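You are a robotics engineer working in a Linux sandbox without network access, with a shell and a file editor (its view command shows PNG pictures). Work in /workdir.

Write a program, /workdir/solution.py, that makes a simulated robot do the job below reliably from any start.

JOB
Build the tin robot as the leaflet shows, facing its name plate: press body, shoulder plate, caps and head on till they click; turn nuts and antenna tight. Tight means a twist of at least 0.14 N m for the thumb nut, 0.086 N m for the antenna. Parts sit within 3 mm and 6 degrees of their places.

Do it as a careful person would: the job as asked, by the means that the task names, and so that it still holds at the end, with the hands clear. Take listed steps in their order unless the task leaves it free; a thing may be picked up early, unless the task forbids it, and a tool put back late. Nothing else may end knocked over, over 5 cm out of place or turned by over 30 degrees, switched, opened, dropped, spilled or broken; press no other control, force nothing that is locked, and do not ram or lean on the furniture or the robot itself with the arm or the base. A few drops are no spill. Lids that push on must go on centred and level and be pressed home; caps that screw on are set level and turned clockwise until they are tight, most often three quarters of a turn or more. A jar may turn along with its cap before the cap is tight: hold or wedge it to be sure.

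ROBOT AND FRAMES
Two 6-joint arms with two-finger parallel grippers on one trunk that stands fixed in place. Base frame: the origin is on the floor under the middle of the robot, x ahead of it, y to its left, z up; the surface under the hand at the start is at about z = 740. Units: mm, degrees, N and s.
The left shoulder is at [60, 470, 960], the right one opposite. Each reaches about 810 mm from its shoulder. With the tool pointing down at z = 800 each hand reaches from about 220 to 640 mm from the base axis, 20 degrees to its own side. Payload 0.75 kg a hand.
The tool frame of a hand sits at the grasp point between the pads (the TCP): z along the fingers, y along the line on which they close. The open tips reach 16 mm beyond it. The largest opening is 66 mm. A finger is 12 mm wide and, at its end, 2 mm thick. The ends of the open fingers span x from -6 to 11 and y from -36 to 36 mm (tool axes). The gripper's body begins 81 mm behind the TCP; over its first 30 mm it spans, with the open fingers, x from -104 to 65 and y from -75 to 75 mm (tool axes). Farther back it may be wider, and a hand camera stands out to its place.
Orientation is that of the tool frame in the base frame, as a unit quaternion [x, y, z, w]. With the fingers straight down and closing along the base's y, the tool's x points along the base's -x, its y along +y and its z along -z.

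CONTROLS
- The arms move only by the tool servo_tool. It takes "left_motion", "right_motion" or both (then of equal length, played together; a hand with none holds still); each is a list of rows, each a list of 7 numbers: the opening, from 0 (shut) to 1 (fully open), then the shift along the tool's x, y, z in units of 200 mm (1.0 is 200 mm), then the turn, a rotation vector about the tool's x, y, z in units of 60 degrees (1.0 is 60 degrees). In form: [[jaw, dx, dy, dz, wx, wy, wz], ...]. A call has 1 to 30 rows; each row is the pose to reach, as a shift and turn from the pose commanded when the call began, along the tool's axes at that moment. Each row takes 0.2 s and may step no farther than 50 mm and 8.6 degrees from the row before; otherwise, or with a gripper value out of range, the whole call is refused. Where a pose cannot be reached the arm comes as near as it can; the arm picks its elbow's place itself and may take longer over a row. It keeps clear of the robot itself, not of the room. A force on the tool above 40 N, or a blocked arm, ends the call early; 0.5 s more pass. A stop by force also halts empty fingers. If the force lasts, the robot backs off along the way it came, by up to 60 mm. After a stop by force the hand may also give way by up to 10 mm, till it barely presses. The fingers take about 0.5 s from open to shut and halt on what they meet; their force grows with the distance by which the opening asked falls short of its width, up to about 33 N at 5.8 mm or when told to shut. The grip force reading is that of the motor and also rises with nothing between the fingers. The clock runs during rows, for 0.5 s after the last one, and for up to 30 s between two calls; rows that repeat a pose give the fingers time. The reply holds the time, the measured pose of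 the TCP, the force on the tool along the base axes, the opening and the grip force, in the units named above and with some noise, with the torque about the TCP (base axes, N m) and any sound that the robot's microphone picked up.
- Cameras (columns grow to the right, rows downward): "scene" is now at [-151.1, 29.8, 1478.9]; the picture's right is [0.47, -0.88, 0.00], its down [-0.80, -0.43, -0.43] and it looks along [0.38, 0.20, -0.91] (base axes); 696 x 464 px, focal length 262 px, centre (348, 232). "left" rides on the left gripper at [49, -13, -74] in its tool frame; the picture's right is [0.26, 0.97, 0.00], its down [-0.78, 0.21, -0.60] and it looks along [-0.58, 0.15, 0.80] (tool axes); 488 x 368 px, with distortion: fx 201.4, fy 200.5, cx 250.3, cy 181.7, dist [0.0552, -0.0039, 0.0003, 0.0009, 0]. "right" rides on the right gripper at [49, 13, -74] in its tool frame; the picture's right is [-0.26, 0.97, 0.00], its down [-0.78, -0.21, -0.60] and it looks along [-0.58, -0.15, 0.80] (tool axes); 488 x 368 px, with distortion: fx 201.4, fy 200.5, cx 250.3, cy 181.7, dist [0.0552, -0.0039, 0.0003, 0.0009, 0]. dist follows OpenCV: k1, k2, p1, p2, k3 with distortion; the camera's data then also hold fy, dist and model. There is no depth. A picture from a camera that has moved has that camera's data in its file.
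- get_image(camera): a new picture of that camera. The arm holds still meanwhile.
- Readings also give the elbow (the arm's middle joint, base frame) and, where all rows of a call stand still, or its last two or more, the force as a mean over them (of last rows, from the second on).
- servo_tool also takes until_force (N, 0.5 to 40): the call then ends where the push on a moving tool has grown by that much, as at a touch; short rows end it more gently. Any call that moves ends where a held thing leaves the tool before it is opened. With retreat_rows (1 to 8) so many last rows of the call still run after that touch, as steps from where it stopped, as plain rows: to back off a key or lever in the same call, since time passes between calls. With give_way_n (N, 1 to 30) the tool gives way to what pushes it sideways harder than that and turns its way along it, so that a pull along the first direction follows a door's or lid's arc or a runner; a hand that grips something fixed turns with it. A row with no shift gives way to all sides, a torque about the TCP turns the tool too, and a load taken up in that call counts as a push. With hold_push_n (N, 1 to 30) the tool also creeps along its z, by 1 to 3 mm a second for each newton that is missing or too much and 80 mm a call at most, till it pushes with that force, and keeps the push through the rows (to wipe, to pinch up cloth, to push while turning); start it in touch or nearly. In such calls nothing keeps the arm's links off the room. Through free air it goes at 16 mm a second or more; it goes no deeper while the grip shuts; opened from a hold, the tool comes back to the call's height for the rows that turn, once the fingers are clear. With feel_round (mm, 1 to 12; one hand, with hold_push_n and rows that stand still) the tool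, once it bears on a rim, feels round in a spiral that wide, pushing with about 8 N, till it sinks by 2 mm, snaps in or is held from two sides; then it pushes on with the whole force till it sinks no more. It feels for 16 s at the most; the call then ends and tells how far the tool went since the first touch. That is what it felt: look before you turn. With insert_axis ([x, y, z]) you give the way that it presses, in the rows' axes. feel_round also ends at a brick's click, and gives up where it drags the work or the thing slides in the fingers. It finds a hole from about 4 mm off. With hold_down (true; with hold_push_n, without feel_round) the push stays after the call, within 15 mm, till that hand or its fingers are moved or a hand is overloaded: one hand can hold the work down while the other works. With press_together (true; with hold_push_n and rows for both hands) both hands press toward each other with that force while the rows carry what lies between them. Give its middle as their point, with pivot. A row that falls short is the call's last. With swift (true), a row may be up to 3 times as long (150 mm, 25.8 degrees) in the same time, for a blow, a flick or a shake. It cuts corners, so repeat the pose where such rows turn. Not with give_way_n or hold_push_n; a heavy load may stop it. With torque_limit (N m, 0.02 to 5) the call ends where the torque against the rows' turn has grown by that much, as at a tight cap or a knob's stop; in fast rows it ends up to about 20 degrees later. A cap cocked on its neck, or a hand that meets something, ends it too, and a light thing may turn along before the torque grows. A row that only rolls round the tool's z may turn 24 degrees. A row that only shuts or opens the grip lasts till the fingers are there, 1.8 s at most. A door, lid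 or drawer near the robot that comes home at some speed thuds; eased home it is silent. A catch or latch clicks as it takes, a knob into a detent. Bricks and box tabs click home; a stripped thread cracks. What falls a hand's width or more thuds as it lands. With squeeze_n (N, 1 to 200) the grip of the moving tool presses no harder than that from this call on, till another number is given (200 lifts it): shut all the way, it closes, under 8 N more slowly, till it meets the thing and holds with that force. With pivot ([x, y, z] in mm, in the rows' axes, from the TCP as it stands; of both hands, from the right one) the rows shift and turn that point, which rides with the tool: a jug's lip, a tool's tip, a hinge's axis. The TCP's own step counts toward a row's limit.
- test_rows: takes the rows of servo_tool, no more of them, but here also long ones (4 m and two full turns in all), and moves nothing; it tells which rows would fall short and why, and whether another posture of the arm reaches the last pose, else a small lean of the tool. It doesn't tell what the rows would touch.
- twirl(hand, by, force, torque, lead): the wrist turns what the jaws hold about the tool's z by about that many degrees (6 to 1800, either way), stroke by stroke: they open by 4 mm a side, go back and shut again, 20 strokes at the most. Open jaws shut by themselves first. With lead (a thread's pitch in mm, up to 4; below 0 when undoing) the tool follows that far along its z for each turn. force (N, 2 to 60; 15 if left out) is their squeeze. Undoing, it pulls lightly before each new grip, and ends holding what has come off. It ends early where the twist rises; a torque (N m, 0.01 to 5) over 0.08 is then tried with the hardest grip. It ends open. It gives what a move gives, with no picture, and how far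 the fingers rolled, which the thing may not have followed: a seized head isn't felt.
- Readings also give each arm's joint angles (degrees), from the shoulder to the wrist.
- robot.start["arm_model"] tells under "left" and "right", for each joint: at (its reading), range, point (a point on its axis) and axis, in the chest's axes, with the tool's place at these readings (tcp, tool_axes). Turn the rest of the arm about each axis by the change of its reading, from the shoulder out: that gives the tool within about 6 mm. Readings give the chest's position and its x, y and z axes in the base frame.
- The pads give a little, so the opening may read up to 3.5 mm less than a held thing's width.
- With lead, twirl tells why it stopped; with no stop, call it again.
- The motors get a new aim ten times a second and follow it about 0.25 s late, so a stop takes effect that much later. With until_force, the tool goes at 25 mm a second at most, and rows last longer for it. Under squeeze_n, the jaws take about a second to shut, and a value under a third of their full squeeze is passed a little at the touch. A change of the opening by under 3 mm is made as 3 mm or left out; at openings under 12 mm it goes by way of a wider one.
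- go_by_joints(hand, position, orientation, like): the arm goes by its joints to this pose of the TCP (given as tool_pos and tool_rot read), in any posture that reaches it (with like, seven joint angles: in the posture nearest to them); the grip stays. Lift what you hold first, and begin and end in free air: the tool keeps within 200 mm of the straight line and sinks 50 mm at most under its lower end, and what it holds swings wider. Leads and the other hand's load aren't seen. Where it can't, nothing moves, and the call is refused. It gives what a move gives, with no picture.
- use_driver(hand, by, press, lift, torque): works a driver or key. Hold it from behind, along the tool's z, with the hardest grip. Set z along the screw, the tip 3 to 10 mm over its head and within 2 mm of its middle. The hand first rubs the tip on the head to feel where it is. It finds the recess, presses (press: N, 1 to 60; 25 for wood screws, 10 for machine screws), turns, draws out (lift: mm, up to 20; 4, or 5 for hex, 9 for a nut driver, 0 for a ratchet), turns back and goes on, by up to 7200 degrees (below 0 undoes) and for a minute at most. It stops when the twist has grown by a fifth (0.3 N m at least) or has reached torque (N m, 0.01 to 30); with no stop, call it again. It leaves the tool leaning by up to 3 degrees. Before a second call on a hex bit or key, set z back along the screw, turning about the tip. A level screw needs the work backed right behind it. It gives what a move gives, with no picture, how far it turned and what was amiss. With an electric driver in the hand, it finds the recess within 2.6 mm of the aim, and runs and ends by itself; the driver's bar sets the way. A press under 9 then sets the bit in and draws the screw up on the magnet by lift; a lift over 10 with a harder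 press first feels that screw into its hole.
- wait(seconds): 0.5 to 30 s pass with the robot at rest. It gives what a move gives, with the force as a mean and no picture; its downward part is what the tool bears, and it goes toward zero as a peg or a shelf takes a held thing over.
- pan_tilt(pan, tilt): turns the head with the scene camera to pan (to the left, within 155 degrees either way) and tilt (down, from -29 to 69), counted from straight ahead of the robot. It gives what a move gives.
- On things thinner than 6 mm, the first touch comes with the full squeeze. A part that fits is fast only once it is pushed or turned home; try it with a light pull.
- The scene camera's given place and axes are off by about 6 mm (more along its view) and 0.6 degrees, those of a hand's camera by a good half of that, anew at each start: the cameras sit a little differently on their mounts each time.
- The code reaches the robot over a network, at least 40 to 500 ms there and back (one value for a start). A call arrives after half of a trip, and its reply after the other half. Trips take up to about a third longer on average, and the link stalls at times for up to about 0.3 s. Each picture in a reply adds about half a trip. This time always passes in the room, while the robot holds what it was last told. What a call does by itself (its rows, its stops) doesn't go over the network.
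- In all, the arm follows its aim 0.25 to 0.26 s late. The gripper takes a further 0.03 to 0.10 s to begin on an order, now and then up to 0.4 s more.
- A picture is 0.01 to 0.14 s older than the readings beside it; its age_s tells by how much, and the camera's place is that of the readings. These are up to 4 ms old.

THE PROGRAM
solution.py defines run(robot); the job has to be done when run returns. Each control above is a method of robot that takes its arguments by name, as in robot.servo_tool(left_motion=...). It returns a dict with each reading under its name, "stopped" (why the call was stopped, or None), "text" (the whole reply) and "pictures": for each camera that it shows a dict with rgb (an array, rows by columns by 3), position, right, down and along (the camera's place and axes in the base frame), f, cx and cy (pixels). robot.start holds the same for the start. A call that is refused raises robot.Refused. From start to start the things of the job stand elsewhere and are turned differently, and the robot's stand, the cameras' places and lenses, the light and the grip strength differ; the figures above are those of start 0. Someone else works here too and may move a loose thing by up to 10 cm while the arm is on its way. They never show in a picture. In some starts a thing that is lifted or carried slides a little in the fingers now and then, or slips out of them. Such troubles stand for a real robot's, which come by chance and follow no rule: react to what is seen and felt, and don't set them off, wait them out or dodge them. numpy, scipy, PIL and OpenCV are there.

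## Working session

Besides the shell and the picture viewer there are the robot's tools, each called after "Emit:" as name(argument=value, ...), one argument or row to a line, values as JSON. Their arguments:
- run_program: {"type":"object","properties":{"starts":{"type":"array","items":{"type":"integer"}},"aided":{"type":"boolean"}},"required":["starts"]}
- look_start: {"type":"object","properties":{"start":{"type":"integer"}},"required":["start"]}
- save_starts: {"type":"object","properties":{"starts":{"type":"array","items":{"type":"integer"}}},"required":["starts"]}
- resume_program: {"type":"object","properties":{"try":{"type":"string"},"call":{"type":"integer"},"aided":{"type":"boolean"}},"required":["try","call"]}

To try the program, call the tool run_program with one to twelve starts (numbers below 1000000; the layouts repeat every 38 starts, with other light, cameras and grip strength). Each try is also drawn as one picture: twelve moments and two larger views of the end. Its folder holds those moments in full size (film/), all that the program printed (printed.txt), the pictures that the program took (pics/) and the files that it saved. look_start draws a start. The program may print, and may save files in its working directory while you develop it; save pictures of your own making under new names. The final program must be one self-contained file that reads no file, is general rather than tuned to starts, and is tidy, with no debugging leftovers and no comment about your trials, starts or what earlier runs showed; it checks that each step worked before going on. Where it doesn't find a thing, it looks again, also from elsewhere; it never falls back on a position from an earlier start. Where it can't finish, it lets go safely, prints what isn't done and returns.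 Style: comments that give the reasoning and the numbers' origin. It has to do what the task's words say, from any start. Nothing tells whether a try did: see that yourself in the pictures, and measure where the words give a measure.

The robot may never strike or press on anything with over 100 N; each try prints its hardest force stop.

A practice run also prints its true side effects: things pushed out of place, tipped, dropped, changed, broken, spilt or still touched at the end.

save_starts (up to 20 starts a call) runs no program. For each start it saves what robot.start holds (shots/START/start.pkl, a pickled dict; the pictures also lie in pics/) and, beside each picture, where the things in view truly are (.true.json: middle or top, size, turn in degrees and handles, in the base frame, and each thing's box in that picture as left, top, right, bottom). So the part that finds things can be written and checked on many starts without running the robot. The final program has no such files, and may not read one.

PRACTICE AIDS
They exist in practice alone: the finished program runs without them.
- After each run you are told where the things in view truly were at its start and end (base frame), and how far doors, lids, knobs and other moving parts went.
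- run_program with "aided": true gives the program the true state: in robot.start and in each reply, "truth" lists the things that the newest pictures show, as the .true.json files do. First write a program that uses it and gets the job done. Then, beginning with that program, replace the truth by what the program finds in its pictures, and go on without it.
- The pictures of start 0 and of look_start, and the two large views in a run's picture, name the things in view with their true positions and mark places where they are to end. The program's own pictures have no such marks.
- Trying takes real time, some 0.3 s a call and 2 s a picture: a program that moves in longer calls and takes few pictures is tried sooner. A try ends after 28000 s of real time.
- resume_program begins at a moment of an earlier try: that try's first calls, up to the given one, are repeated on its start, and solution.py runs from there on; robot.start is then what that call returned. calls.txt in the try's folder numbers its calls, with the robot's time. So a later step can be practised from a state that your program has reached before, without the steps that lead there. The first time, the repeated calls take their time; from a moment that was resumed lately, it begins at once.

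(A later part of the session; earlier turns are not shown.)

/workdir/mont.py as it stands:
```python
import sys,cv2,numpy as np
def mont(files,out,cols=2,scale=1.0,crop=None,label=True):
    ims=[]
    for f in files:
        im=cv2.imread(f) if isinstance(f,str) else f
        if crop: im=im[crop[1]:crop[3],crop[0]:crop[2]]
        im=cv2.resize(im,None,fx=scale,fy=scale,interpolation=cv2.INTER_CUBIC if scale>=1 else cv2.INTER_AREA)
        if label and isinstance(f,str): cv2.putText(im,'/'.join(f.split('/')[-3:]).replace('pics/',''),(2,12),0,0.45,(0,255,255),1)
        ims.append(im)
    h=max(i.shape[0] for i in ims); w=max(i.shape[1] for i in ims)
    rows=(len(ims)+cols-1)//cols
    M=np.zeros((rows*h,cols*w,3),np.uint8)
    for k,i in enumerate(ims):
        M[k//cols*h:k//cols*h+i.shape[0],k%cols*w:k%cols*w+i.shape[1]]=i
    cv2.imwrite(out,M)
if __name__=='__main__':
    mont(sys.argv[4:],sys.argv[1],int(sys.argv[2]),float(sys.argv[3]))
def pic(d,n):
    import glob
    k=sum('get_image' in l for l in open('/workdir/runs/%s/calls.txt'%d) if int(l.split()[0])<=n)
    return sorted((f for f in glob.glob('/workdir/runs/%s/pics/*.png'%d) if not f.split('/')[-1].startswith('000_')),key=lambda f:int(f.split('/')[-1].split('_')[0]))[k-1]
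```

```bash
cd /workdir && cat src/i_build.py | tail -n +331; cat xp.py | head -150
```

```text
    def feed(self, step, viewers):
        for gate in step.gates:
            if self.whereabouts(step)[0] > gate + 8:
                self.slide(step, gate + 4)
            if not (step.kind == 'motor' and gate == step.gates[-1] and self.tuck_motor(step)):
                self.enter(step, gate, viewers)
        self.slide(step, step.stop + self.left.grasp.grip.short - 1.5)

    def corner_first(self, step, slope):
        """Returns a function for the tool's pose with the part tilted onto one of its front corners.

        That corner is the one which leaves the arm the most room; x counts toward its side."""
        def poses(side):
            corner = shift(side * step.part.shape.high[0], step.part.shape.low[1])
            return lambda distance, x, y, share: self.tool_at(step, distance, to_step(
                shift(side * x, y) @ corner @ turn(Y, side * share * slope[1]) @ turn(X, share * slope[0]) @ inv(corner)))

        return min(map(poses, BOTH), key=lambda at: at(step.gates[0], 0, 0, 1)[2, 2]
                   + 9 * (self.left.posture(at(step.gates[0], 0, 0, 1.2)) is None))

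    def tuck_motor(self, step):
        """The motor's pocket is square-edged and narrower than a landing's scatter. So a corner of the motor dips
        3 mm into it and slides to the pocket's corner, whose walls guide the rest. Returns whether it went in."""
        arm, gate, at = self.left, step.gates[-1], self.corner_first(step, (7, 5))
        for _ in range(3):
            arm.land(at(gate + 5, -3, 3, 1), at(gate - 3.5, -3, 3, 1), 2, free=False)
            note('  tuck', *self.whereabouts(step), arm.force)
            arm.glide(at(gate - 4, 3, -3, 1), at(gate - 5, 3, -3, 0), at(gate - 9, 1, -1, 0), step=1.5)
            note('  tuck', *self.whereabouts(step), arm.force)
            if self.whereabouts(step)[0] < gate - 3:
                return True
        return False

    def tuck_panel(self, step):
        """The panel's slot leaves it 0.5 mm each way, and a corner that catches would swing it in the fingers.

        So one corner goes in first, leaning on the front wall and then on the slot's end, which guide the rest."""
        arm, (wall, slot), at = self.left, step.gates, self.corner_first(step, (0, 12))
        arm.land(at(wall + 8, -4, 1.5, 1), at(slot + 3.5, -4, 1.5, 1), 2, free=False)
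        note('  tuck', *self.whereabouts(step), arm.force)
        arm.glide(at(slot + 3.5, -4, -1.8, 1), at(slot - 5, -4, -1.5, 1), step=1.5)
        note('  tuck', *self.whereabouts(step), arm.force)
        arm.glide(at(slot - 5, 1.5, -1.2, 0.75), at(slot - 5, 2.2, -1, 0), at(slot - 10, 1, -0.5, 0), at(step.stop, 0, 0, 0), step=1.5)
        note('  tuck', *self.whereabouts(step), arm.force)

    def put_on(self, step):
        """Brings the part onto its pins, and checks with both cameras that it has not just slid in the fingers."""
        arm, part = self.left, step.part
        viewers = self.approach(step)
        for _ in range(3):
            self.line_up(step, viewers, step.gates[0] + self.HOVER)
            self.lead = np.zeros(6)
            if part.kind == 'panel':
                self.tuck_panel(step)
            else:
                self.feed(step, viewers)
            self.belief.loosen(part.guess, [0.5, 0, 1.5, 0, 3, 0])
            self.gauge(viewers, part, self.neighbours(step))
            distance, error = self.whereabouts(step)
            note('  in place', distance, error)
            if step.finish == 'press' and arm.clicked:
                return viewers
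            enough = step.gates[-1] - 3 if step.finish == 'press' else step.stop + arm.grasp.grip.short + 2.5
            # Of a key that is in, only half of its round wing shows, which tells its angle poorly.
            if distance < enough and np.linalg.norm(error[:3]) < 3 and np.linalg.norm(error[3:]) < (20 if part.kind == 'key' else 6):
                return viewers
            if not self.draw_out(step):
                break
        raise Trouble('the %s stops %.0f mm short of its place' % (part.kind, distance))

    def draw_out(self, step):
        """Takes the held part back off its pins. Returns False, with the hand empty, if it is caught there.

        A pull on a caught part would lift the stand. It shows as the arm staying behind in the first 10 mm."""
        arm, start, distance = self.left, self.left.T, self.whereabouts(step)[0]
        way = self.goal(step)[:3, :3] @ step.way
        if not (step.finish == 'screw' and distance < step.stop + 1.5 or step.finish == 'press' and arm.clicked):
            arm.glide(shift(*(-10 * way)) @ start, step=3)
            if self.whereabouts(step)[0] > distance + 4.5:
                arm.glide(shift(*(-way * max(step.gates[0] + self.HOVER + 5 - distance, 12))) @ start, step=6)
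                return True
            arm.glide(start, step=3)
        note('  caught', distance)
        self.leave(step)
        return False

    def seat(self, step, spread, distance=0.0):
        """From now on the step's part counts as a piece of the robot."""
        self.put(step.part, self.built(step.host), shift(*(-step.way * distance)) @ step.seat, spread)
        step.part.built, step.spin = True, 0

    def leave(self, step):
        """Lets go of the part in its place."""
        arm, grip = self.left, self.left.grasp.grip
        self.seat(step, [0.7, 0.7, 1.5, 0.7, 0.7, 2.5], step.stop if step.finish == 'screw' else grip.short)
        self.let_go(arm, grip.width + (5 if grip.short else 10), max(step.gates[0] - 20, 0) + 35)

    def locate(self, step, viewers):
        """Measures the part where it sits, or else higher up on its pins. Returns False if it is seen at neither."""
        part, others = step.part, self.neighbours(step)
        self.belief.loosen(self.built('stand').guess, [0.5, 0.5, 0, 0, 0, 0.4])
        for viewer in viewers:
            viewer.shoot()
        start, before, results = self.belief.save(), self.whereabouts(step)[0], []
        for distance in [before, *np.arange(0, step.gates[0] + 4, 4)]:
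            self.belief.restore(start)
            if results:
                self.belief.loosen(part.guess, [1, 1, 2, 2, 2, 4])
                part.guess.move([*step.way * (before - distance), 0, 0, 0])
            results.append((self.fit(viewers, [part] + others, (8, 4, 2))[part], self.belief.save()))
            if results[-1][0] > 0.6 or len(results) == 1 and part in self.hidden:
                self.belief.restore(results[-1][1])
                note('placed', step.kind, results[-1][0], *self.whereabouts(step))
                return True
        found, best = max(results, key=lambda result: result[0] + 0.08 * (result is results[0]))
        self.belief.restore(best)
        note('placed', step.kind, found, *self.whereabouts(step))
        return found > FOUND

    def misfit(self, step):
        """How far the part is off its place, as a share of the 3 mm and 6 degrees that the job allows.

        The head's and the arms' play adds to that of the plate and the hip under them, so it counts for more."""
        distance, error = self.whereabouts(step)
        error[5] *= 1.4 if step.kind in SWINGING else REPEAT.get(step.kind) != ROUND
        return max(math.hypot(distance, *error[:3]) / 3, np.linalg.norm(error[3:]) / 6)

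    def hover(self, step):
        """Brings the open hand over a part that sits on the robot. Returns False if there is no room to grip it."""
        arm, part = self.left, step.part
        steepest = 50 if step.kind in SWINGING else 20 * (step.kind in RACKED)
        options = [Grasp(g.grip, g.spin, g.tilt, room=10) for g in grasps(part.kind)
                   if abs(g.tilt) <= steepest and not g.skew and (g.grip.final or step.kind == 'arm')]
        for _, grasp in self.best_holds(arm, part, self.obstacles([part, part.host]), options):
            self.park(self.right)
            self.travel(arm, arm.posture(part.T @ grasp.H @ shift(0, 0, -self.BACK), None, 0.5), Arm.FULL)
            arm.grasp = grasp
            return True
        return False

    def take_hold(self, step):
        T = step.part.T @ self.left.grasp.H
        self.left.land(T @ shift(0, 0, -30), T, 4, self.left.grasp.gape)

    def nudge(self, step, excess):
        """Grips the part and moves it to its place, and farther by a share `excess`, as the fingers and the pile give."""
        arm, part = self.left, step.part
        self.take_hold(step)
        arm.grip(0)
        distance, error = self.whereabouts(step)
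        error[5] *= REPEAT.get(step.kind) != ROUND
        arm.glide(self.tool_at(step, -1.5, -error * [0, 0, 0, 0, 0, excess]), step=2)
        note('  nudged', step.kind, distance, error, arm.force)
        self.seat(step, [0.7, 0.7, 1.5, 1, 1, 3])
        self.let_go(arm, arm.grasp.gape, self.BACK)

    def verify(self, step, viewers):
        """Sees to it that a part that was let go sits in its place. Returns False if it isn't there at all."""
        if viewers and self.locate(step, viewers) and self.misfit(step) < 0.6:
            return True
        if not self.hover(step):
            return self.locate(step, [self.left])
        for excess in (0.5, 1.2, 2, None):
            if not self.locate(step, [self.left]):
                return False
            if self.misfit(step) < 0.6 or excess is None:
                break
            self.nudge(step, excess)
        if self.misfit(step) > 1:
            print('The %s could not be set quite in its place.' % step.kind)
        return True

    def screw(self, step):
        """Runs the part down its thread in strokes of the wrist, then tightens it by the torque that is read."""
        arm, part, stand = self.left, step.part, self.built('stand')
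        width, sense, slipped = arm.grasp.grip.width, arm.linkage.sign, False
        arm.grip(width + 14)
        self.park(self.right)
        for _ in range(18):
            if not arm.sure:
                arm.regain_aim()
            arm.roll(-165 - sense * arm.aim[5], 23.5)
            # A stroke may rock the stand along by some millimetres, so it is measured anew.
            self.belief.loosen(stand.guess, [2, 2, 0, 0, 0, 1.5])
            self.belief.loosen(part.guess, [0, 0, 1, 0, 0, 0])
            self.look([arm], self.neighbours(step) + [part], reaches=(8, 4, 2), search=16)
            if not self.robot_seen:
                raise Trouble('the stand is not where it was')
            # With the fingertips where its bottom began, the pads hold the part all the way down its thread.
            # The wrist's axis is near the pads' edge, where a part that gets tight may be squeezed out;
            # so on the last two turns it is taken nearer their middle.
            axis, last = self.goal(step), self.whereabouts(step)[0] < 1.8
            ahead = unit(np.cross(arm.T[:3, 1], -axis[:3, 2]))
            T = pose(apply(axis, [0, 0, step.stop + 16.2]), np.c_[ahead, np.cross(ahead, axis[:3, 2]), -axis[:3, 2]])
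            T = T @ shift(-2.5 if slipped else -1.3 * last)
            arm.land(raised(T, 6), T, 2, free=False)
            arm.lean = np.zeros(6)
            # This squeeze holds twice the torque that ends a stroke, and slips before it harms the thread.
            arm.play([arm.command(arm.posture(T, None, 0.5), arm.lean)] * 3, 0, squeeze_n=round(380 / width))
            # A stop comes 0.25 s late, so the last strokes are slower.
            by, rate = (270, 9) if last else (300, 16)
            stopped = slipped or arm.roll(by, rate, torque_limit=0.08)
            note('  stroke', self.whereabouts(step)[0], arm.T[:3, 3] - T[:3, 3], arm.opening, arm.q[5], arm.twist, stopped)
            if stopped and self.tighten(step):
                self.let_go(arm, width + 14, 40)
                return
            slipped = arm.opening < width - 3.5
            arm.grip(width + 14)
        raise Trouble('the %s does not get tight' % step.kind)

    def tighten(self, step):
        """The wrist's own friction reads as up to 0.08 N m, and the reading scatters by 0.03 N m."""
        arm, twists = self.left, []
        least = arm.grasp.grip.width - 3.5
        if arm.opening > least:
            arm.grip(0, squeeze_n=200)
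        while arm.opening > least:
            if len(twists) > 1 and np.mean(twists[-2:]) > step.torque + 0.12:
                return True
            if len(twists) == 9 or abs(arm.aim[5]) > 170:
                break
            arm.roll(3, 1.5)
            twists.append(arm.twist)
            note('  twist', arm.twist, arm.q[5], arm.aim[5], arm.opening)
        return False

    def press(self, step, T):
        """Pushes harder and harder with the tool at T, till there is a click or the hand slides past the part's place.

        Push fits take up to 25 N; the push stays under the 40 N at which the robot stops by itself."""
        arm = self.left
        way = self.goal(step)[:3, :3] @ step.way
        rest = arm.command(arm.posture(T, None, 0.5), arm.lean)
        for force in range(14, 60, 7):
            if not arm.clicked and self.push(step) < 31 and (arm.T - T)[:3, 3] @ way < 2.5:
                arm.play([rest + arm.bend(way * force)] * 2)
                note('  press', force, *self.whereabouts(step), arm.force, (arm.T - T)[:3, 3])
        T = shift(*way * max((arm.T - T)[:3, 3] @ way, 0)) @ T
        arm.play([arm.command(arm.posture(T, None, 0.5), arm.lean)])

    def push_home(self, step):
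        """A fit may be tighter than the pads' friction; the fingertips then push on the part from above."""
        arm, (point, jaw) = self.left, PUSHES[step.kind]
        if not self.hover(step):
            raise Trouble('the left hand can not get at the %s again' % step.kind)
        if self.locate(step, [arm]):
            T = self.goal(step) @ pose(point, arm.grasp.H) @ shift(-3.6, 0, -16.2)
            arm.grip(jaw)
            arm.land(raised(T, 50), T, 4, free=False)
            self.press(step, T)
            arm.glide(raised(T, 60), step=12)
            if not arm.clicked:
                raise Trouble('the %s does not click' % step.kind)
# helpers for experiments
import dev
from dev import *
import pickle as _p
class G: every={}; n=0; t0=time.time(); quiet=False
def note(*a):
    if not G.quiet: open('out.txt','a').write('%d '%G.n+' '.join('%.2f'%x if isinstance(x,float) else str(x) for x in a)+'\n')
def note_joints(arm):
    if G.quiet: return
    import re
    T,ax,pt=arm.linkage.frames(arm.q); M=np.array(eval(re.search(arm.side+r'_ft_torque: (\[.*?\])',arm.text).group(1)))
    tau=np.cross(ax,T[:3,3]-pt)@arm.force/1000+ax@M
    open('joints.txt','a').write(' '.join('%.3f'%x for x in np.r_[G.n,arm.side=='left',arm.sure,arm.q,arm.aim,arm.lean,tau])+'\n')
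def note_fit(sc,viewers,views,parts,found,seen,jump):
    if G.quiet: return
    note('    fit',''.join(v.side[0] for v in viewers),' '.join('%s %.2f/%d'%(p.kind,found[p],seen[p]) for p in parts),'jump %.1f'%jump)
    for v,S in zip(viewers,views): cv2.imwrite('ov_%04d%s.jpg'%(G.n,v.side[0]),overlay(S,2,False))
def note_drafts(view,blob,best):
    note('    blob',len(blob),view.ground(blob.mean(0),12)[0][:2].round(),' | '.join('%s %s %d g%d q%.2f l%d'%(d.part.kind,'xyz'[np.abs(d.rest[2,:3]).argmax()]+'+-'[int(d.rest[2,:3].sum()<0)],heading((d.P@inv(d.rest))[:3,0]),d.gain,d.quality,d.lead) for d in sorted(best,key=lambda d:-d.lead)[:3]))
def note_error(e):
    if not isinstance(e,Trouble):
        import traceback; note('EXCEPTION',traceback.format_exc())
def note_view(sc,arm,point):
    if not G.quiet: sc.truth=sc.robot.truth; save(sc,'view',point)
def note_stage(sc,tag):
    if G.quiet: return
    sc.truth=sc.robot.truth; save(sc,tag)
    k=tag.split()[-1]
    if sc.truth and tag.startswith('done'):
        for cam in ('left',): 
            note('   truth',[(np.round(to_step(inv(truth_pose(st)[1])@truth_pose(t)[1]),1).tolist()) for st in sc.truth if st['name']=='robot stand' for t in sc.truth if NAME.get(t['name'])==k and t['foot_top_z'][0]>750])
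def report(sc):
    seen={}
    def grab(cam):
        sc.robot.get_image(camera=cam)
        for t in sc.robot.truth or []: seen[t['name'],tuple(np.round(t['centre']))]=t
    grab('scene'); st=sc.built('stand')
    for arm,yaw,z in ((sc.left,0,200),(sc.right,0,200)):
        p=st.T[:3,3]+z*Z; f=heading(p-arm.linkage.shoulder)
        for pitch,d in product((45,30,60),(200,240,280)):
            q=arm.posture(sc.aimed(arm,p,downward(p,f+yaw,pitch),d,(0,-.5)))
            if q is not None and sc.gaps(arm,arm.balls(q),sc.obstacles()).min()>15:
                sc.travel(arm,q,66); grab(arm.side); sc.park(arm); break
    json.dump(list(seen.values()),open('final.json','w'))
for _k in ('note_error','note_stage','note','note_joints','note_fit','note_drafts','note_view'): setattr(dev,_k,globals()[_k])
class Rec:
    "wraps the robot: counts calls and logs"
    def __init__(s,robot,n0=0): s.r=robot; s.start=robot.start; s.Refused=robot.Refused; G.n=n0; s.truth=robot.start.get('truth'); s.log=open('log.txt','a'); s.last=robot.start
    def __getattr__(s,k):
        f=getattr(s.r,k)
        def call(**kw):
            t0=time.time()
            try: r=f(**kw)
            except s.Refused as e:
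                note('REFUSED',k,e); raise
            G.n+=1; s.last=r
            if r.get('truth'):
                s.truth=r['truth']
                for t in r['truth']: G.every[t['name'],tuple(np.round(t['centre']))]=t
            t=r['text']; s.log.write('#%d %s %s real %.1f\n%s\n'%(G.n,k,{a:(b if 'motion' not in a else len(b)) for a,b in kw.items()},time.time()-t0,t if k!='get_image' else '')); s.log.flush()
            extra=[l for l in t.split('\n') if l and k!='get_image' and not l.startswith(('time_s','left_','right_','chest','head pan','left joints allow','right joints allow'))]
            if extra: note('  >>',k,' | '.join(extra)[:400])
            return r
        return call
class _P(_p.Pickler):
    def persistent_id(s,o):
        if isinstance(o,Rec): return 'robot'
        if o is Finder.UNKNOWN: return 'unknown'
        if isinstance(o,Shape):
            for k,v in SHAPES.items():
                if o is v: return 'shape:'+k
        if isinstance(o,Grip):
            for k,v in GRIPS.items():
                if o in v: return 'grip:%s:%d'%(k,v.index(o))
class _U(_p.Unpickler):
    def persistent_load(s,i): return s.robot if i=='robot' else Finder.UNKNOWN if i=='unknown' else SHAPES[i[6:]] if i[0]=='s' else GRIPS[i.split(':')[1]][int(i.split(':')[2])]
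def save(obj,tag='',point=None):
    obj.point=point
    for a in obj.arms: a.picture.maps={}
    _P(open('ck_%d.pkl'%G.n,'wb')).dump((G.n,obj)); note('CHECKPOINT',tag,'real %.0f'%(time.time()-G.t0))
def load(path,robot=None):
    u=_U(open('/workdir/runs/'+path,'rb')); u.robot=robot; G.n,obj=u.load()
    new=[Step(*s) for s in STEPS]
    for a,b in zip(getattr(obj,'steps',[]),new):
        a.__dict__.update({k:v for k,v in b.__dict__.items() if k not in('part','spin','done','begun')}); a.__dict__.setdefault('begun',False)
    for a in obj.arms: a.__dict__.setdefault('clicked',False); a.__dict__.setdefault('calls',0); a.__dict__.setdefault('stops',0); a.picture.maps={}
    if hasattr(obj.left,'grasp') and not hasattr(obj.left.grasp.grip,'flat'): obj.left.grasp.grip.flat=False; obj.left.grasp.grip.short=0
    for p in obj.kit: p.__dict__.setdefault('ups',RESTS[p.kind][:1]); p.__dict__.setdefault('doubted',False); p.__dict__.setdefault('misses',0); p.__dict__.setdefault('whence',np.zeros(3))
    return obj
def stub(sc,things,extra=()):
    for n,T in [truth_pose(t) for t in things if t['name'] in NAME]+list(extra):
        if n not in('key','panel'): sc.lay(Part(n),T)
def hull(pts): return ConvexHull(np.array(pts,float)).equations
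class Aided(Builder):
    def seek(s,arm,part):
        c=[truth_pose(t)[1] for t in s.robot.truth if NAME.get(t['name'])==part.kind]
        note('SEEK',part.kind,len(c))
        if c and part.host is None: s.lay(part,min(c,key=lambda T:np.linalg.norm(T[:3,3]-part.T[:3,3])))
        s.fit([arm],[part],(12,8,4,2),30)
def setup4(robot):
    sc=Aided(robot); R=lambda k,up,x,y,yaw:(k,shift(x,y)@turn(Z,yaw)@resting(SHAPES[k],np.array(up,float)))
    things=json.load(open('/workdir/shots/4/pics/000_scene.true.json'))['things']
    stub(sc,things,[R('shoulder',Z,328.4,-37.9,65),R('head',Y,364+3,-385-7,-30),R('cap',Z,534,-101,0),R('cap',Z,640,-215,0),R('antenna',Y,594,-110,66),R('rack',Z,635.3,361.8,-84)])
    rack=sc.parts[-1]
    for n,T in [truth_pose(t) for t in things]:
        if n in('key','panel'): sc.put(Part(n),rack,inv(rack.T)@T,[1,.5,.5,2,1,1])
    sc.parts[0].built=True
    sc.fixtures=[(shift(712,156,740),LEAFLET)]; sc.table=hull([(270,-620),(270,790),(980,790),(980,-620)])
    sc.steps=[Step(*s) for s in STEPS]
    return sc
def nearest(sc,step):
    step.part=min((p for p in sc.parts if p.kind==step.kind and not p.built),key=lambda p:np.linalg.norm(p.centre-sc.left.linkage.shoulder))
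def do(sc,k):
    step=sc.steps[k]; nearest(sc,step); sc.fetch(step.part,sc.final_grasps(step)); save(sc,'held %d %s'%(k,step.kind))
    v=sc.put_on(step); save(sc,'in %d'%k)
    if step.finish=='screw': sc.screw(step)
    else:
        if step.finish=='press': sc.press(step)
        sc.leave(step,v)
    save(sc,'done %d %s'%(k,step.kind))
def why(sc,arm,part,g,P=None,obs=None):
    P=part.T if P is None else P; T=sc.tool_for(P,g); q=arm.posture(T)
    if q is None: return 'ik'
    way=[q]+[arm.posture(U,q,2.0) for U in (T@shift(0,0,-20),T@shift(0,0,-sc.BACK),raised(T,30))]
    if any(p is None for p in way): return 'ik2'
    b=np.concatenate([arm.balls(p,g.gape) for p in way[:3]])
    o=['low %.1f self %.1f'%(b[:,2].min()-740,part.shape.gaps(apply(inv(P),b[:,:3]),b[:,3]).min())]
    for p in sc.parts:
        d=p.shape.gaps(apply(inv(p.T),b[:,:3]),b[:,3]).min()
        if d<6 and p is not part: o.append('%s %.1f'%(p.kind,d))
    o.append('fix %.1f'%min(s.gaps(apply(inv(U),b[:,:3]),b[:,3]).min() for U,s in sc.fixtures)); o.append('tab %.1f'%(b[:,2]-b[:,3]-740)[b[:,3]>=5].min())
    return ' '.join(o)
def why_seat(sc,step,g):
    arm=sc.left; out=[]
    for spin in range(0,360,max(REPEAT.get(step.kind,360),90)):
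        way=[arm.posture(sc.goal(step,d,spin)@g.H,None,3.) for d in (step.gates[0]+20,step.gates[0],step.gates[0]/2,0)]
        if any(q is None for q in way): out.append('ik'); continue
        b=np.concatenate([arm.balls(q,g.grip.width+6) for q in way])
        out.append(str([(p.kind,round(float(d),1)) for p in sc.parts if p is not step.part for d in [p.shape.gaps(apply(inv(p.T),b[:,:3]),b[:,3]).min()] if d<4]))
    return out
def dry(sc,verbose=True):
    fin=lambda g:g.grip.final and not g.tilt; moves=0; fails=[]; t0=time.time()
    site=sc.choose_site(); st=sc.built('stand'); cor=sc.corridor(st.T[:2,3],site)
    if np.linalg.norm(site-st.T[:2,3])>=25:
        for p in sc.loose():
            if sc.within(p,cor):
                try: a,g,P=sc.next_move(p,[g for g in grasps(p.kind) if fin(g)],cor); sc.lay(p,P); moves+=1
                except Trouble as e: fails.append('clear '+p.kind)
        sc.lay(st,shift(*(site-st.T[:2,3]))@st.T)
    clear=moves
```

```bash
cd /workdir && for s in 44:425:475 68:375:425 74:410:500 83:440:510; do IFS=: read a b c <<< "$s"; echo "=== $a"; awk -v b=$b -v c=$c '$1>=b && $1<=c' runs/065_start$a/out.txt | grep -v ' blob ' | cut -c1-210; done
```

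```text
=== 44
427     fit l stand 0.77/115 foot 0.76/74 leg 0.49/9 leg 0.00/0 hip 0.75/190 nut 0.78/60 nut 0.72/78 jump 1.4
430   stroke 0.77 [ 0.72 -0.33 -0.93] 17.60 -105.24 0.10 False
433     fit l stand 0.77/114 foot 0.78/74 leg 0.33/9 leg 0.00/0 hip 0.75/187 nut 0.79/59 nut 0.73/77 jump 1.2
436   >> servo_tool stopped in row 16 (left hand): the torque grew by the amount asked; the commanded pose is now the measured one
436   stroke 0.15 [ 2.57 -0.26  0.02] 17.60 27.90 -0.21 True
438   twist 0.25 26.20 24.83 17.60
439   twist 0.28 23.43 21.83 17.60
441 CHECKPOINT done nut real 1089
441    truth [[-21.9, 6.0, 88.8, 0.0, 0.0, 125.0], [21.5, 6.0, 88.8, 0.0, 0.0, 35.0]]
442 move body left [ 38. -12.   6.] 0 -110 -30 [697.07 317.32 767.99] [562.78 416.14 768.  ]
445     fit l body 0.78/194 jump 1.2
446   grasp miss [-1.42 -0.35 -1.43  0.07 -0.19 -0.31] [-10.2   2.9   2.2] [ 0.22  0.02 -0.    0.15 -0.01  0.16]
450   set down miss [ 0.22  0.89 -1.06 -0.17 -0.23  0.78] [-4.4 -0.1  6.7]
452 move body left [ 38. -12.   6.] 0 -130 0 [573.86 449.79 768.01] [587.4 416.2 768. ]
454     fit l body 0.46/192 jump 3.7
454 CHECKPOINT TROUBLE the body is not where it was real 1110
458     fit l stand 0.85/83 foot 0.83/102 foot 0.00/0 leg 0.00/0 leg 0.66/12 hip 0.82/160 nut 0.80/42 nut 0.81/33 jump 1.8
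463 lead [606.39 475.39 752.  ] 1 0 ['body']
465 CHECKPOINT view real 1124
467 CHECKPOINT view real 1127
467     fit l body 0.83/133 jump 1.3
469 CHECKPOINT view real 1135
469     fit l rack 0.85/10 key 0.00/0 panel 0.00/0 jump 2.2
469     fit l body 0.83/110 jump 1.2
469   found body [583.12 460.87 767.97] [0. 1. 0.] 133.02
469 lead [583.12 460.87 767.97] 0 1 []
471 CHECKPOINT view real 1143
471     fit l body 0.83/134 jump 1.0
471 move body left [ 38. -12.   6.] 0 -130 0 [583.02 460.8  767.94] [587.39 431.2  768.02]
473     fit l body 0.82/207 jump 0.8
474   grasp miss [-1.9   0.94  0.72  0.02 -0.13  0.22] [-4.5 -0.3  2.8] [ 0.13 -0.01  0.    0.06 -0.04  0.11]
=== 68
376     fit l stand 0.80/68 foot 0.75/32 leg 0.00/0 leg 0.00/0 hip 0.64/243 nut 0.63/73 nut 0.71/66 jump 1.5
379   stroke 1.62 [ 0.43 -1.86 -0.2 ] 18.60 -104.18 0.12 False
382     fit l stand 0.81/66 foot 0.76/31 leg 0.00/0 leg 0.00/0 hip 0.64/249 nut 0.61/72 nut 0.70/65 jump 1.0
385   stroke 1.01 [-0.91 -1.53 -0.33] 17.70 -104.99 0.12 False
388     fit l stand 0.80/69 foot 0.74/32 leg 0.00/0 leg 0.00/0 hip 0.65/244 nut 0.63/69 nut 0.72/49 jump 1.6
391   >> servo_tool stopped in row 15 (left hand): the torque grew by the amount asked; the commanded pose is now the measured one
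391   stroke 0.03 [ 1.53 -0.17 -0.58] 18.00 36.36 -0.20 True
393   twist 0.29 34.36 33.42 17.70
394   twist 0.37 31.76 30.42 17.70
396 CHECKPOINT done nut real 1070
396    truth [[21.7, 6.5, 88.8, 0.0, 0.0, 77.0], [-21.8, 6.6, 88.8, -0.0, -0.0, -116.0]]
397 move body left [-38. -12.  66.] 0 -90 -45 [472.08 321.53 767.97] [438.88 296.89 768.02]
400     fit l body 0.84/63 jump 0.4
401   grasp miss [ 0.34  0.58 -0.77  0.11 -0.14  0.01] [ 1.4 -0.4  2. ] [ 0.11  0.    0.17  0.05 -0.08 -0.14]
404 CHECKPOINT TROUBLE the fingers shut to 0.0 mm on the body real 1081
409     fit l stand 0.54/68 foot 0.73/86 foot 0.00/0 leg 0.00/0 leg 0.40/13 hip 0.70/175 nut 0.77/25 nut 0.71/32 jump 1.1
410 move body left [-38. -12.  66.] 0 -90 -45 [472.01 321.72 767.96] [438.88 296.89 768.02]
412     fit l body 0.01/58 jump 5.4
412     fit l rack 0.80/97 key 0.57/52 panel 0.71/57 crown 0.00/0 jump 1.0
412 CHECKPOINT TROUBLE the body is not where it was real 1097
416     fit l stand 0.55/69 foot 0.72/85 foot 0.00/0 leg 0.00/0 leg 0.60/15 hip 0.70/174 nut 0.79/24 nut 0.71/33 jump 0.9
421 lead [466.91 353.03 752.  ] 1 0 ['body']
423 CHECKPOINT view real 1111
423     fit l rack 0.81/27 key 0.00/0 panel 0.67/33 motor 0.60/34 jump 0.5
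423     fit l body 0.79/76 jump 0.5
425 CHECKPOINT view real 1120
425     fit l rack 0.82/130 panel 0.71/58 jump 0.6
425     fit l body 0.74/143 jump 1.6
425   found body [452.49 342.85 767.94] [-0.  1.  0.] 84.12
425 lead [452.49 342.85 767.94] 0 1 []
=== 74
411   stroke 1.24 [-2.08  0.44 -0.58] 18.90 -105.16 0.12 False
414     fit l stand 0.78/125 foot 0.80/96 leg 0.00/0 leg 0.00/0 hip 0.67/245 nut 0.73/27 nut 0.67/71 jump 2.4
417   >> servo_tool stopped in row 11 (left hand): the torque grew by the amount asked; the commanded pose is now the measured one
417   stroke 0.54 [-1.   -2.38 -0.18] 18.30 78.70 -0.10 True
419   twist 0.30 77.19 75.56 18.10
420   twist 0.33 74.57 72.56 18.10
422 CHECKPOINT done nut real 1104
422    truth [[-21.7, 5.2, 88.8, 0.0, 0.0, 62.0], [21.5, 5.4, 88.8, 0.0, 0.0, -11.0]]
423 move body left [-38. -12.  66.] 0 -90 -45 [518.95 593.28 767.99] [502.77 566.14 768.02]
426     fit l body 0.86/64 jump 0.5
427   >> servo_tool stops so far: 1, the hardest at 48 N | stopped in row 8 (left hand): the force on the tool passed its limit at 48 N (the readings are from after the stop); the commanded pose is now the meas
427 CHECKPOINT TROUBLE the left arm was stopped: stopped in row 8 (left hand): the force on the tool passed its limit at 48 N (the readings are from after the stop); the commanded pose is now the measured one r
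428   >> servo_tool stops so far: 1, the hardest at 48 N
429   >> servo_tool stops so far: 1, the hardest at 48 N
430   >> servo_tool stops so far: 1, the hardest at 48 N
431   >> go_by_joints stops so far: 1, the hardest at 48 N
432   >> servo_tool stops so far: 1, the hardest at 48 N
433     fit l stand 0.81/97 foot 0.75/31 foot 0.72/32 leg 0.62/12 leg 0.67/8 hip 0.78/165 nut 0.80/37 nut 0.78/39 jump 1.2
434 move body left [-38. -12.  66.] 0 -90 -45 [519.27 592.82 767.99] [502.77 566.14 768.02]
435   >> servo_tool stops so far: 1, the hardest at 48 N
436     fit l body 0.86/63 jump 0.4
437   >> servo_tool stops so far: 2, the hardest at 48 N | stopped in row 9 (left hand): the force on the tool passed its limit at 45 N (the readings are from after the stop); the commanded pose is now the meas
437 CHECKPOINT TROUBLE the left arm was stopped: stopped in row 9 (left hand): the force on the tool passed its limit at 45 N (the readings are from after the stop); the commanded pose is now the measured one r
438   >> servo_tool stops so far: 2, the hardest at 48 N
439   >> servo_tool stops so far: 2, the hardest at 48 N
440   >> servo_tool stops so far: 2, the hardest at 48 N
441   >> go_by_joints stops so far: 2, the hardest at 48 N
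442   >> servo_tool stops so far: 2, the hardest at 48 N
443     fit l stand 0.81/97 foot 0.69/35 foot 0.72/31 leg 0.60/10 leg 0.57/7 hip 0.79/164 nut 0.80/37 nut 0.74/40 jump 0.9
444 move body left [-38. -12.  66.] 0 -90 -45 [519.64 592.55 767.99] [502.77 566.14 768.02]
445   >> servo_tool stops so far: 2, the hardest at 48 N
446     fit l body 0.86/65 jump 0.6
447   >> servo_tool stops so far: 3, the hardest at 48 N | stopped in row 8 (left hand): the force on the tool passed its limit at 47 N (the readings are from after the stop); the commanded pose is now the meas
447 CHECKPOINT TROUBLE the left arm was stopped: stopped in row 8 (left hand): the force on the tool passed its limit at 47 N (the readings are from after the stop); the commanded pose is now the measured one r
448   >> servo_tool stops so far: 3, the hardest at 48 N
449   >> servo_tool stops so far: 3, the hardest at 48 N
450   >> servo_tool stops so far: 3, the hardest at 48 N
451   >> go_by_joints stops so far: 3, the hardest at 48 N
452   >> servo_tool stops so far: 3, the hardest at 48 N
453     fit l stand 0.81/97 foot 0.75/29 foot 0.70/32 leg 0.62/11 leg 0.59/10 hip 0.78/164 nut 0.80/37 nut 0.76/40 jump 0.9
454 shove left [520.25 592.47 767.99] [-15.    25.98   0.  ] [[ -0.   518.45]
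455   >> servo_tool stops so far: 3, the hardest at 48 N
456   >> servo_tool stops so far: 3, the hardest at 48 N
456 CHECKPOINT TROUBLE no hand can get at the body real 1164
457   >> servo_tool stops so far: 3, the hardest at 48 N
458   >> servo_tool stops so far: 3, the hardest at 48 N
459   >> servo_tool stops so far: 3, the hardest at 48 N
460     fit l stand 0.81/100 foot 0.75/30 foot 0.73/32 leg 0.70/12 leg 0.72/10 hip 0.78/165 nut 0.80/36 nut 0.78/40 jump 1.0
462   >> servo_tool stops so far: 3, the hardest at 48 N
463   >> pan_tilt stops so far: 3, the hardest at 48 N
464 lead [469.26 677.88 752.  ] 1 0 ['body']
465   >> servo_tool stops so far: 3, the hardest at 48 N
466 CHECKPOINT view real 1178
467   >> servo_tool stops so far: 3, the hardest at 48 N
468 CHECKPOINT view real 1184
468     fit l body 0.83/140 jump 1.5
468   found body [454.68 661.52 767.99] [0. 1. 0.] 116.28
468 lead [454.68 661.52 767.99] 0 1 []
469   >> servo_tool stops so far: 3, the hardest at 48 N
470 CHECKPOINT view real 1188
470     fit l body 0.83/137 jump 1.0
470 move body left [-38. -12.  66.] 0 -90 -45 [454.5  661.53 767.98] [442.78 626.14 768.  ]
471   >> servo_tool stops so far: 3, the hardest at 48 N
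472     fit l body 0.85/63 jump 1.0
473   >> servo_tool stops so far: 3, the hardest at 48 N
473   grasp miss [ 0.77  0.52 -0.86 -0.1  -0.06 -0.09] [0.3 0.5 1.3] [ 0.18  0.04  0.15  0.02 -0.04  0.15]
474   >> servo_tool stops so far: 3, the hardest at 48 N
475   >> servo_tool stops so far: 3, the hardest at 48 N
476   >> servo_tool stops so far: 3, the hardest at 48 N
476 CHECKPOINT TROUBLE the fingers shut to 0.0 mm on the body real 1201
477   >> servo_tool stops so far: 3, the hardest at 48 N
478   >> servo_tool stops so far: 3, the hardest at 48 N
479   >> servo_tool stops so far: 3, the hardest at 48 N
480   >> go_by_joints stops so far: 3, the hardest at 48 N
481   >> servo_tool stops so far: 3, the hardest at 48 N
482     fit l stand 0.81/101 foot 0.73/33 foot 0.71/31 leg 0.55/10 leg 0.62/11 hip 0.79/161 nut 0.79/35 nut 0.77/40 jump 0.8
483 move body left [-38. -12.  66.] 0 -90 -45 [455.49 661.05 767.98] [442.78 626.14 768.  ]
484   >> servo_tool stops so far: 3, the hardest at 48 N
485     fit l body 0.01/65 jump 4.4
485 CHECKPOINT TROUBLE the body is not where it was real 1217
486   >> servo_tool stops so far: 3, the hardest at 48 N
487   >> servo_tool stops so far: 3, the hardest at 48 N
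488   >> servo_tool stops so far: 3, the hardest at 48 N
489     fit l stand 0.81/97 foot 0.74/29 foot 0.73/32 leg 0.48/8 leg 0.71/9 hip 0.78/170 nut 0.80/37 nut 0.78/42 jump 0.6
491   >> servo_tool stops so far: 3, the hardest at 48 N
492   >> pan_tilt stops so far: 3, the hardest at 48 N
493 lead [438.91 689.51 752.  ] 1 0 ['body']
494   >> servo_tool stops so far: 3, the hardest at 48 N
495 CHECKPOINT view real 1230
496   >> servo_tool stops so far: 3, the hardest at 48 N
497 CHECKPOINT view real 1237
497     fit l body 0.85/96 jump 0.3
497   found body [425.66 672.91 768.  ] [-0.  1.  0.] 109.26
497 lead [425.66 672.91 768.  ] 0 1 []
498   >> servo_tool stops so far: 3, the hardest at 48 N
499 CHECKPOINT view real 1241
499     fit l body 0.85/76 jump 0.9
499 move body left [-38. -12.  66.] 0 -55 0 [425.48 672.67 768.01] [389.53 681.15 768.  ]
500   >> servo_tool stops so far: 3, the hardest at 48 N
=== 83
440     fit l body 0.82/251 jump 0.7
440   in hand [-0.35  0.22  0.8   0.31 -0.06 -0.  ] 55.70
440 CHECKPOINT held body real 1068
442     fit l body 0.34/248 hip 0.48/42 stand 0.48/39 foot 0.01/2 foot 0.00/0 leg 0.00/0 leg 0.00/0 nut 0.00/0 nut 0.00/0 jump 7.6
442     fit l body 0.81/242 hip 0.33/13 stand 0.49/37 foot 0.00/0 foot 0.00/0 leg 0.00/0 leg 0.00/0 nut 0.00/0 nut 0.00/0 jump 5.9
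442   in hand [-0.57  0.03 -4.69  0.18  0.02  0.15] 55.70
446     fit lr body 0.81/336 hip 0.59/131 stand 0.44/134 foot 0.66/72 foot 0.43/131 leg 0.44/36 leg 0.40/48 nut 0.08/0 nut 0.24/5 jump 11.1
446   in hand [-0.36  0.82 -4.66  0.89 -0.15  0.22] 55.70
446   lined up 12.34 [-0.34  1.25  0.    0.85  0.28  1.15] [0.3  0.39 0.28 0.32 0.2  0.25]
447   peck depth 0.7 push 11.8 [ 0.24  0.35  0.   -0.12 -0.06  0.28] [0. 0. 0.]
448   twice depth 0.9 push 15.7
449   peck depth 0.6 push 12.6 [-0.24  0.27  0.    0.    0.01 -0.09] [-0.07 -0.35  0.  ]
450   twice depth 0.8 push 15.0
451   peck depth 0.8 push 11.9 [-0.37 -2.04  0.   -0.1   0.04  0.28] [-0.   -0.76  0.  ]
452   twice depth 1.0 push 13.5
453   peck depth 0.8 push 11.3 [-0.37  0.72  0.    0.02 -0.02 -0.1 ] [ 0.11 -0.06  0.  ]
454   twice depth 1.0 push 15.4
455   peck depth 0.9 push 10.6 [ 1.53 -0.72  0.    0.04 -0.02  0.26] [ 0.72 -0.6   0.  ]
456   twice depth 1.1 push 15.9
457   peck depth 0.8 push 11.3 [-0.32 -0.45  0.    0.03  0.1   0.36] [-0.59 -0.54  0.  ]
458   twice depth 1.2 push 15.2
461     fit lr body 0.82/338 hip 0.61/150 stand 0.45/130 foot 0.66/74 foot 0.45/133 leg 0.46/36 leg 0.37/48 nut 0.19/2 nut 0.34/7 jump 9.2
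461   in hand [-0.81  0.58 -4.4   0.66  0.2   0.18] 55.70
462   peck depth 0.5 push 12.5 [ 0.28  0.83  0.    0.07 -0.01 -0.08] [0.61 0.45 0.  ]
463   peck depth 0.8 push 12.4 [-1.63 -0.79  0.    0.02  0.08 -0.21] [-1.25 -0.15  0.  ]
464   twice depth 1.0 push 16.7
465   peck depth 0.7 push 11.3 [ 0.87 -0.66  0.   -0.06 -0.06 -0.11] [ 0.87 -0.41  0.  ]
466   twice depth 0.9 push 16.6
467   peck depth 0.7 push 10.2 [-0.68  0.64  0.   -0.09  0.04  0.13] [-0.92  0.89  0.  ]
468   twice depth 0.9 push 15.9
469   peck depth 0.7 push 10.2 [ 0.98  1.4   0.   -0.09  0.05  0.23] [1.24 0.92 0.  ]
470   twice depth 0.9 push 16.3
471   peck depth 0.5 push 11.2 [-0.56 -1.26  0.   -0.1   0.14 -0.02] [-0.18 -1.28  0.  ]
472   twice depth 0.8 push 16.5
475     fit lr body 0.82/338 hip 0.62/149 stand 0.46/133 foot 0.69/71 foot 0.47/131 leg 0.46/37 leg 0.43/49 nut 0.21/2 nut 0.10/4 jump 6.1
475   in hand [-0.8   0.51 -4.31  0.59  0.18  0.17] 55.70
476   peck depth 0.2 push 11.6 [ 1.49 -0.07  0.    0.03 -0.18  0.25] [1.41 0.23 0.  ]
477   peck depth 0.6 push 13.5 [-1.12 -0.2   0.   -0.06 -0.22  0.24] [-1.41  0.57  0.  ]
478   twice depth 0.6 push 14.6
479   peck depth 0.5 push 12.0 [ 0.39  1.42  0.   -0.12  0.01  0.24] [-0.28  2.03  0.  ]
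480   peck depth 0.7 push 8.6 [ 1.32 -1.64  0.   -0.04 -0.21 -0.13] [ 0.53 -1.12  0.  ]
481   twice depth 1.6 push 11.5
482   peck depth -0.9 push 12.1 [-1.1   1.68  0.   -0.01 -0.3  -0.01] [-1.64  1.67  0.  ]
483   peck depth 0.1 push 10.5 [ 0.07 -1.96  0.   -0.13 -0.27 -0.02] [-0.44 -0.96  0.  ]
486     fit lr body 0.82/341 hip 0.68/107 stand 0.45/134 foot 0.67/70 foot 0.58/131 leg 0.43/38 leg 0.55/49 nut 0.00/0 nut 0.00/0 jump 4.8
486   in hand [-2.22  0.72 -4.03  0.75  1.45  0.22] 55.70
487   peck depth 0.2 push 11.7 [ 0.49  0.46  0.    0.08 -0.    0.34] [1.29 1.26 0.  ]
488   peck depth 0.3 push 12.2 [-1.51 -0.98  0.   -0.09 -0.19 -0.16] [-1.83  0.59  0.  ]
489   peck depth 0.2 push 11.8 [-2.1   1.46  0.    0.09  0.02 -0.04] [-2.15  1.64  0.  ]
490   peck depth 0.4 push 12.4 [ 1.12  0.01  0.    0.08 -0.   -0.06] [1.88 1.17 0.  ]
491   peck depth 0.6 push 12.6 [ 0.38  2.58  0.   -0.1  -0.05 -0.05] [0.14 2.82 0.  ]
492   twice depth 0.7 push 18.3
493   peck depth 0.2 push 12.3 [ 1.66  1.38  0.    0.08  0.12 -0.18] [1.78 2.15 0.  ]
496     fit lr body 0.82/342 hip 0.74/107 stand 0.46/129 foot 0.66/70 foot 0.63/129 leg 0.39/37 leg 0.64/50 nut 0.14/2 nut 0.18/4 jump 3.9
496   in hand [-2.84  0.55 -3.8   0.61  1.92  0.18] 55.70
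496 CHECKPOINT TROUBLE the body does not go in real 1247
502     fit l body 0.81/246 jump 1.3
502   in hand [-2.95 -0.17 -3.94 -0.05  2.03  0.04] 55.70
503   set down miss [ 0.78 -1.26 -0.74  0.07  0.08 -0.03] [0.1 0.5 5.3]
508     fit l stand 0.83/81 foot 0.83/111 foot 0.78/31 leg 0.63/10 leg 0.00/0 hip 0.80/172 nut 0.80/37 nut 0.81/30 jump 1.6
509 move body left [ 0.  0. 62.] 0 0 0 [423.74 344.06 776.  ] False
```

```bash
cd /workdir && python - <<'E'
from mont import *
mont(['runs/065_start83/ov_0446l.jpg','runs/065_start83/ov_0446r.jpg','runs/065_start83/ov_0496l.jpg','runs/065_start83/ov_0496r.jpg'],'v/a.png',2,1.0)
E
awk '$1>=395 && $1<=442' runs/065_start83/out.txt | grep -v ' blob ' | cut -c1-200; awk '$1>=508 && $1<=530' runs/065_start83/out.txt | grep -v ' blob ' | cut -c1-200
```

```text
396   stroke 2.52 [ 0.04  0.14 -1.62] 19.00 -134.49 0.10 False
399     fit l stand 0.76/75 foot 0.81/73 leg 0.00/0 leg 0.52/10 hip 0.78/177 nut 0.82/41 nut 0.74/71 jump 1.4
402   stroke 1.72 [ 0.43 -1.11 -0.67] 17.90 -104.91 0.10 False
405     fit l stand 0.76/74 foot 0.81/71 leg 0.00/0 leg 0.50/11 hip 0.77/179 nut 0.81/41 nut 0.75/71 jump 1.2
408   stroke 0.94 [ 0.84 -0.86 -0.4 ] 17.90 -105.03 0.12 False
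411     fit l stand 0.75/74 foot 0.80/72 leg 0.00/0 leg 0.48/10 hip 0.77/179 nut 0.81/41 nut 0.74/64 jump 1.1
414   >> servo_tool stopped in row 20 (left hand): the torque grew by the amount asked; the commanded pose is now the measured one
414   stroke 0.16 [-0.98 -1.11 -0.67] 18.20 -3.11 -0.07 True
416   twist 0.36 -4.84 -6.05 17.90
417   twist 0.40 -7.56 -9.05 18.20
419 CHECKPOINT done nut real 1026
419    truth [[22.1, 5.6, 88.8, -0.0, -0.0, -109.0], [-21.7, 5.7, 88.8, 0.0, 0.0, 152.0]]
420 move body left [-38. -12.  66.] 180 50 0 [509.17 415.32 767.94] [521.14 421.18 744.86]
423     fit l body 0.83/193 jump 0.5
424   grasp miss [-0.52 -0.85 -0.52  0.38 -0.03  0.07] [ 0.8 -2.3  3.4] [ 0.03 -0.08  0.24  0.05 -0.28 -0.04]
427     fit l body 0.80/210 jump 0.6
427   in hand [-0.35 -0.28 -0.09  0.02  0.41 -0.07] 3.40
429     fit l body 0.80/210 jump 0.4
429   in hand [-0.18 -0.27 -0.01  0.02  0.28 -0.01] 3.40
430   set down miss [ 2.18 -0.65  2.22 -0.08  0.81 -0.27] [-1.2  0.7  5.3]
432 move body left [ 0.  0. 62.] 0 0 0 [517.8 420.  776. ] False
434     fit l body 0.54/200 jump 3.0
436     fit l body 0.83/211 jump 2.8
437   grasp miss [-0.19  0.65  0.09  0.24 -0.03  0.01] [1.3 0.2 1.9] [ 0.01 -0.01  0.12  0.1  -0.17 -0.09]
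440     fit l body 0.82/251 jump 0.7
440   in hand [-0.35  0.22  0.8   0.31 -0.06 -0.  ] 55.70
440 CHECKPOINT held body real 1068
442     fit l body 0.34/248 hip 0.48/42 stand 0.48/39 foot 0.01/2 foot 0.00/0 leg 0.00/0 leg 0.00/0 nut 0.00/0 nut 0.00/0 jump 7.6
442     fit l body 0.81/242 hip 0.33/13 stand 0.49/37 foot 0.00/0 foot 0.00/0 leg 0.00/0 leg 0.00/0 nut 0.00/0 nut 0.00/0 jump 5.9
442   in hand [-0.57  0.03 -4.69  0.18  0.02  0.15] 55.70
508     fit l stand 0.83/81 foot 0.83/111 foot 0.78/31 leg 0.63/10 leg 0.00/0 hip 0.80/172 nut 0.80/37 nut 0.81/30 jump 1.6
509 move body left [ 0.  0. 62.] 0 0 0 [423.74 344.06 776.  ] False
511     fit l body 0.82/201 jump 0.6
512   grasp miss [ 0.06  0.17  0.67  0.25 -0.12 -0.38] [ 1.7 -0.1  2.7] [-0.04  0.05  0.1   0.21 -0.17 -0.14]
515     fit l body 0.81/252 jump 0.5
515   in hand [ 0.27  0.13  0.84  0.21 -0.13 -0.35] 55.70
515 CHECKPOINT held body real 1279
517     fit l body 0.80/251 hip 0.81/41 stand 0.86/36 foot 0.00/0 foot 0.00/0 leg 0.00/0 leg 0.00/0 nut 0.00/0 nut 0.00/0 jump 0.9
517   in hand [ 0.07  0.27  1.06  0.37 -0.02 -0.25] 55.70
521     fit lr body 0.81/337 hip 0.75/114 stand 0.72/133 foot 0.74/89 foot 0.78/137 leg 0.72/36 leg 0.69/48 nut 0.14/1 nut 0.72/10 jump 2.0
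521   in hand [ 0.    0.12  1.18  0.25 -0.   -0.27] 55.70
521   lined up 11.97 [-1.47 -0.51  0.   -0.03  0.3   0.02] [0.26 0.37 0.25 0.28 0.18 0.2 ]
522   peck depth 4.1 push 1.0 [ 0.12 -0.22  0.    0.05  0.21 -0.  ] [0. 0. 0.]
523   slid -0.50 1.27 [ 0.82 -0.53  0.    0.07  0.09 -0.02] 5.79
525     fit lr body 0.81/339 hip 0.79/114 stand 0.71/129 foot 0.73/89 foot 0.78/137 leg 0.68/39 leg 0.71/49 nut 0.00/0 nut 0.00/0 jump 2.0
525   in hand [ 0.17  0.25  0.8   0.34  0.02 -0.2 ] 55.70
525   in place 0.70 [ 0.91 -0.2   0.    0.28  0.07  0.03]
526   press 14 0.22 [ 0.99 -0.54  0.    0.23  0.01  0.02] [ 2.3 -1.1 12.5] [ 0.16 -1.29  0.22]
527   press 21 -0.20 [ 0.94 -0.57  0.    0.17 -0.13  0.12] [ 1.5 -2.  18.3] [ 0.04 -1.1  -0.2 ]
528   >> servo_tool heard: snap
528   press 28 -1.27 [ 0.72  1.02  0.    0.37 -0.08  0.11] [ 1.7  0.  17.5] [ 0.84 -0.01 -1.26]
```

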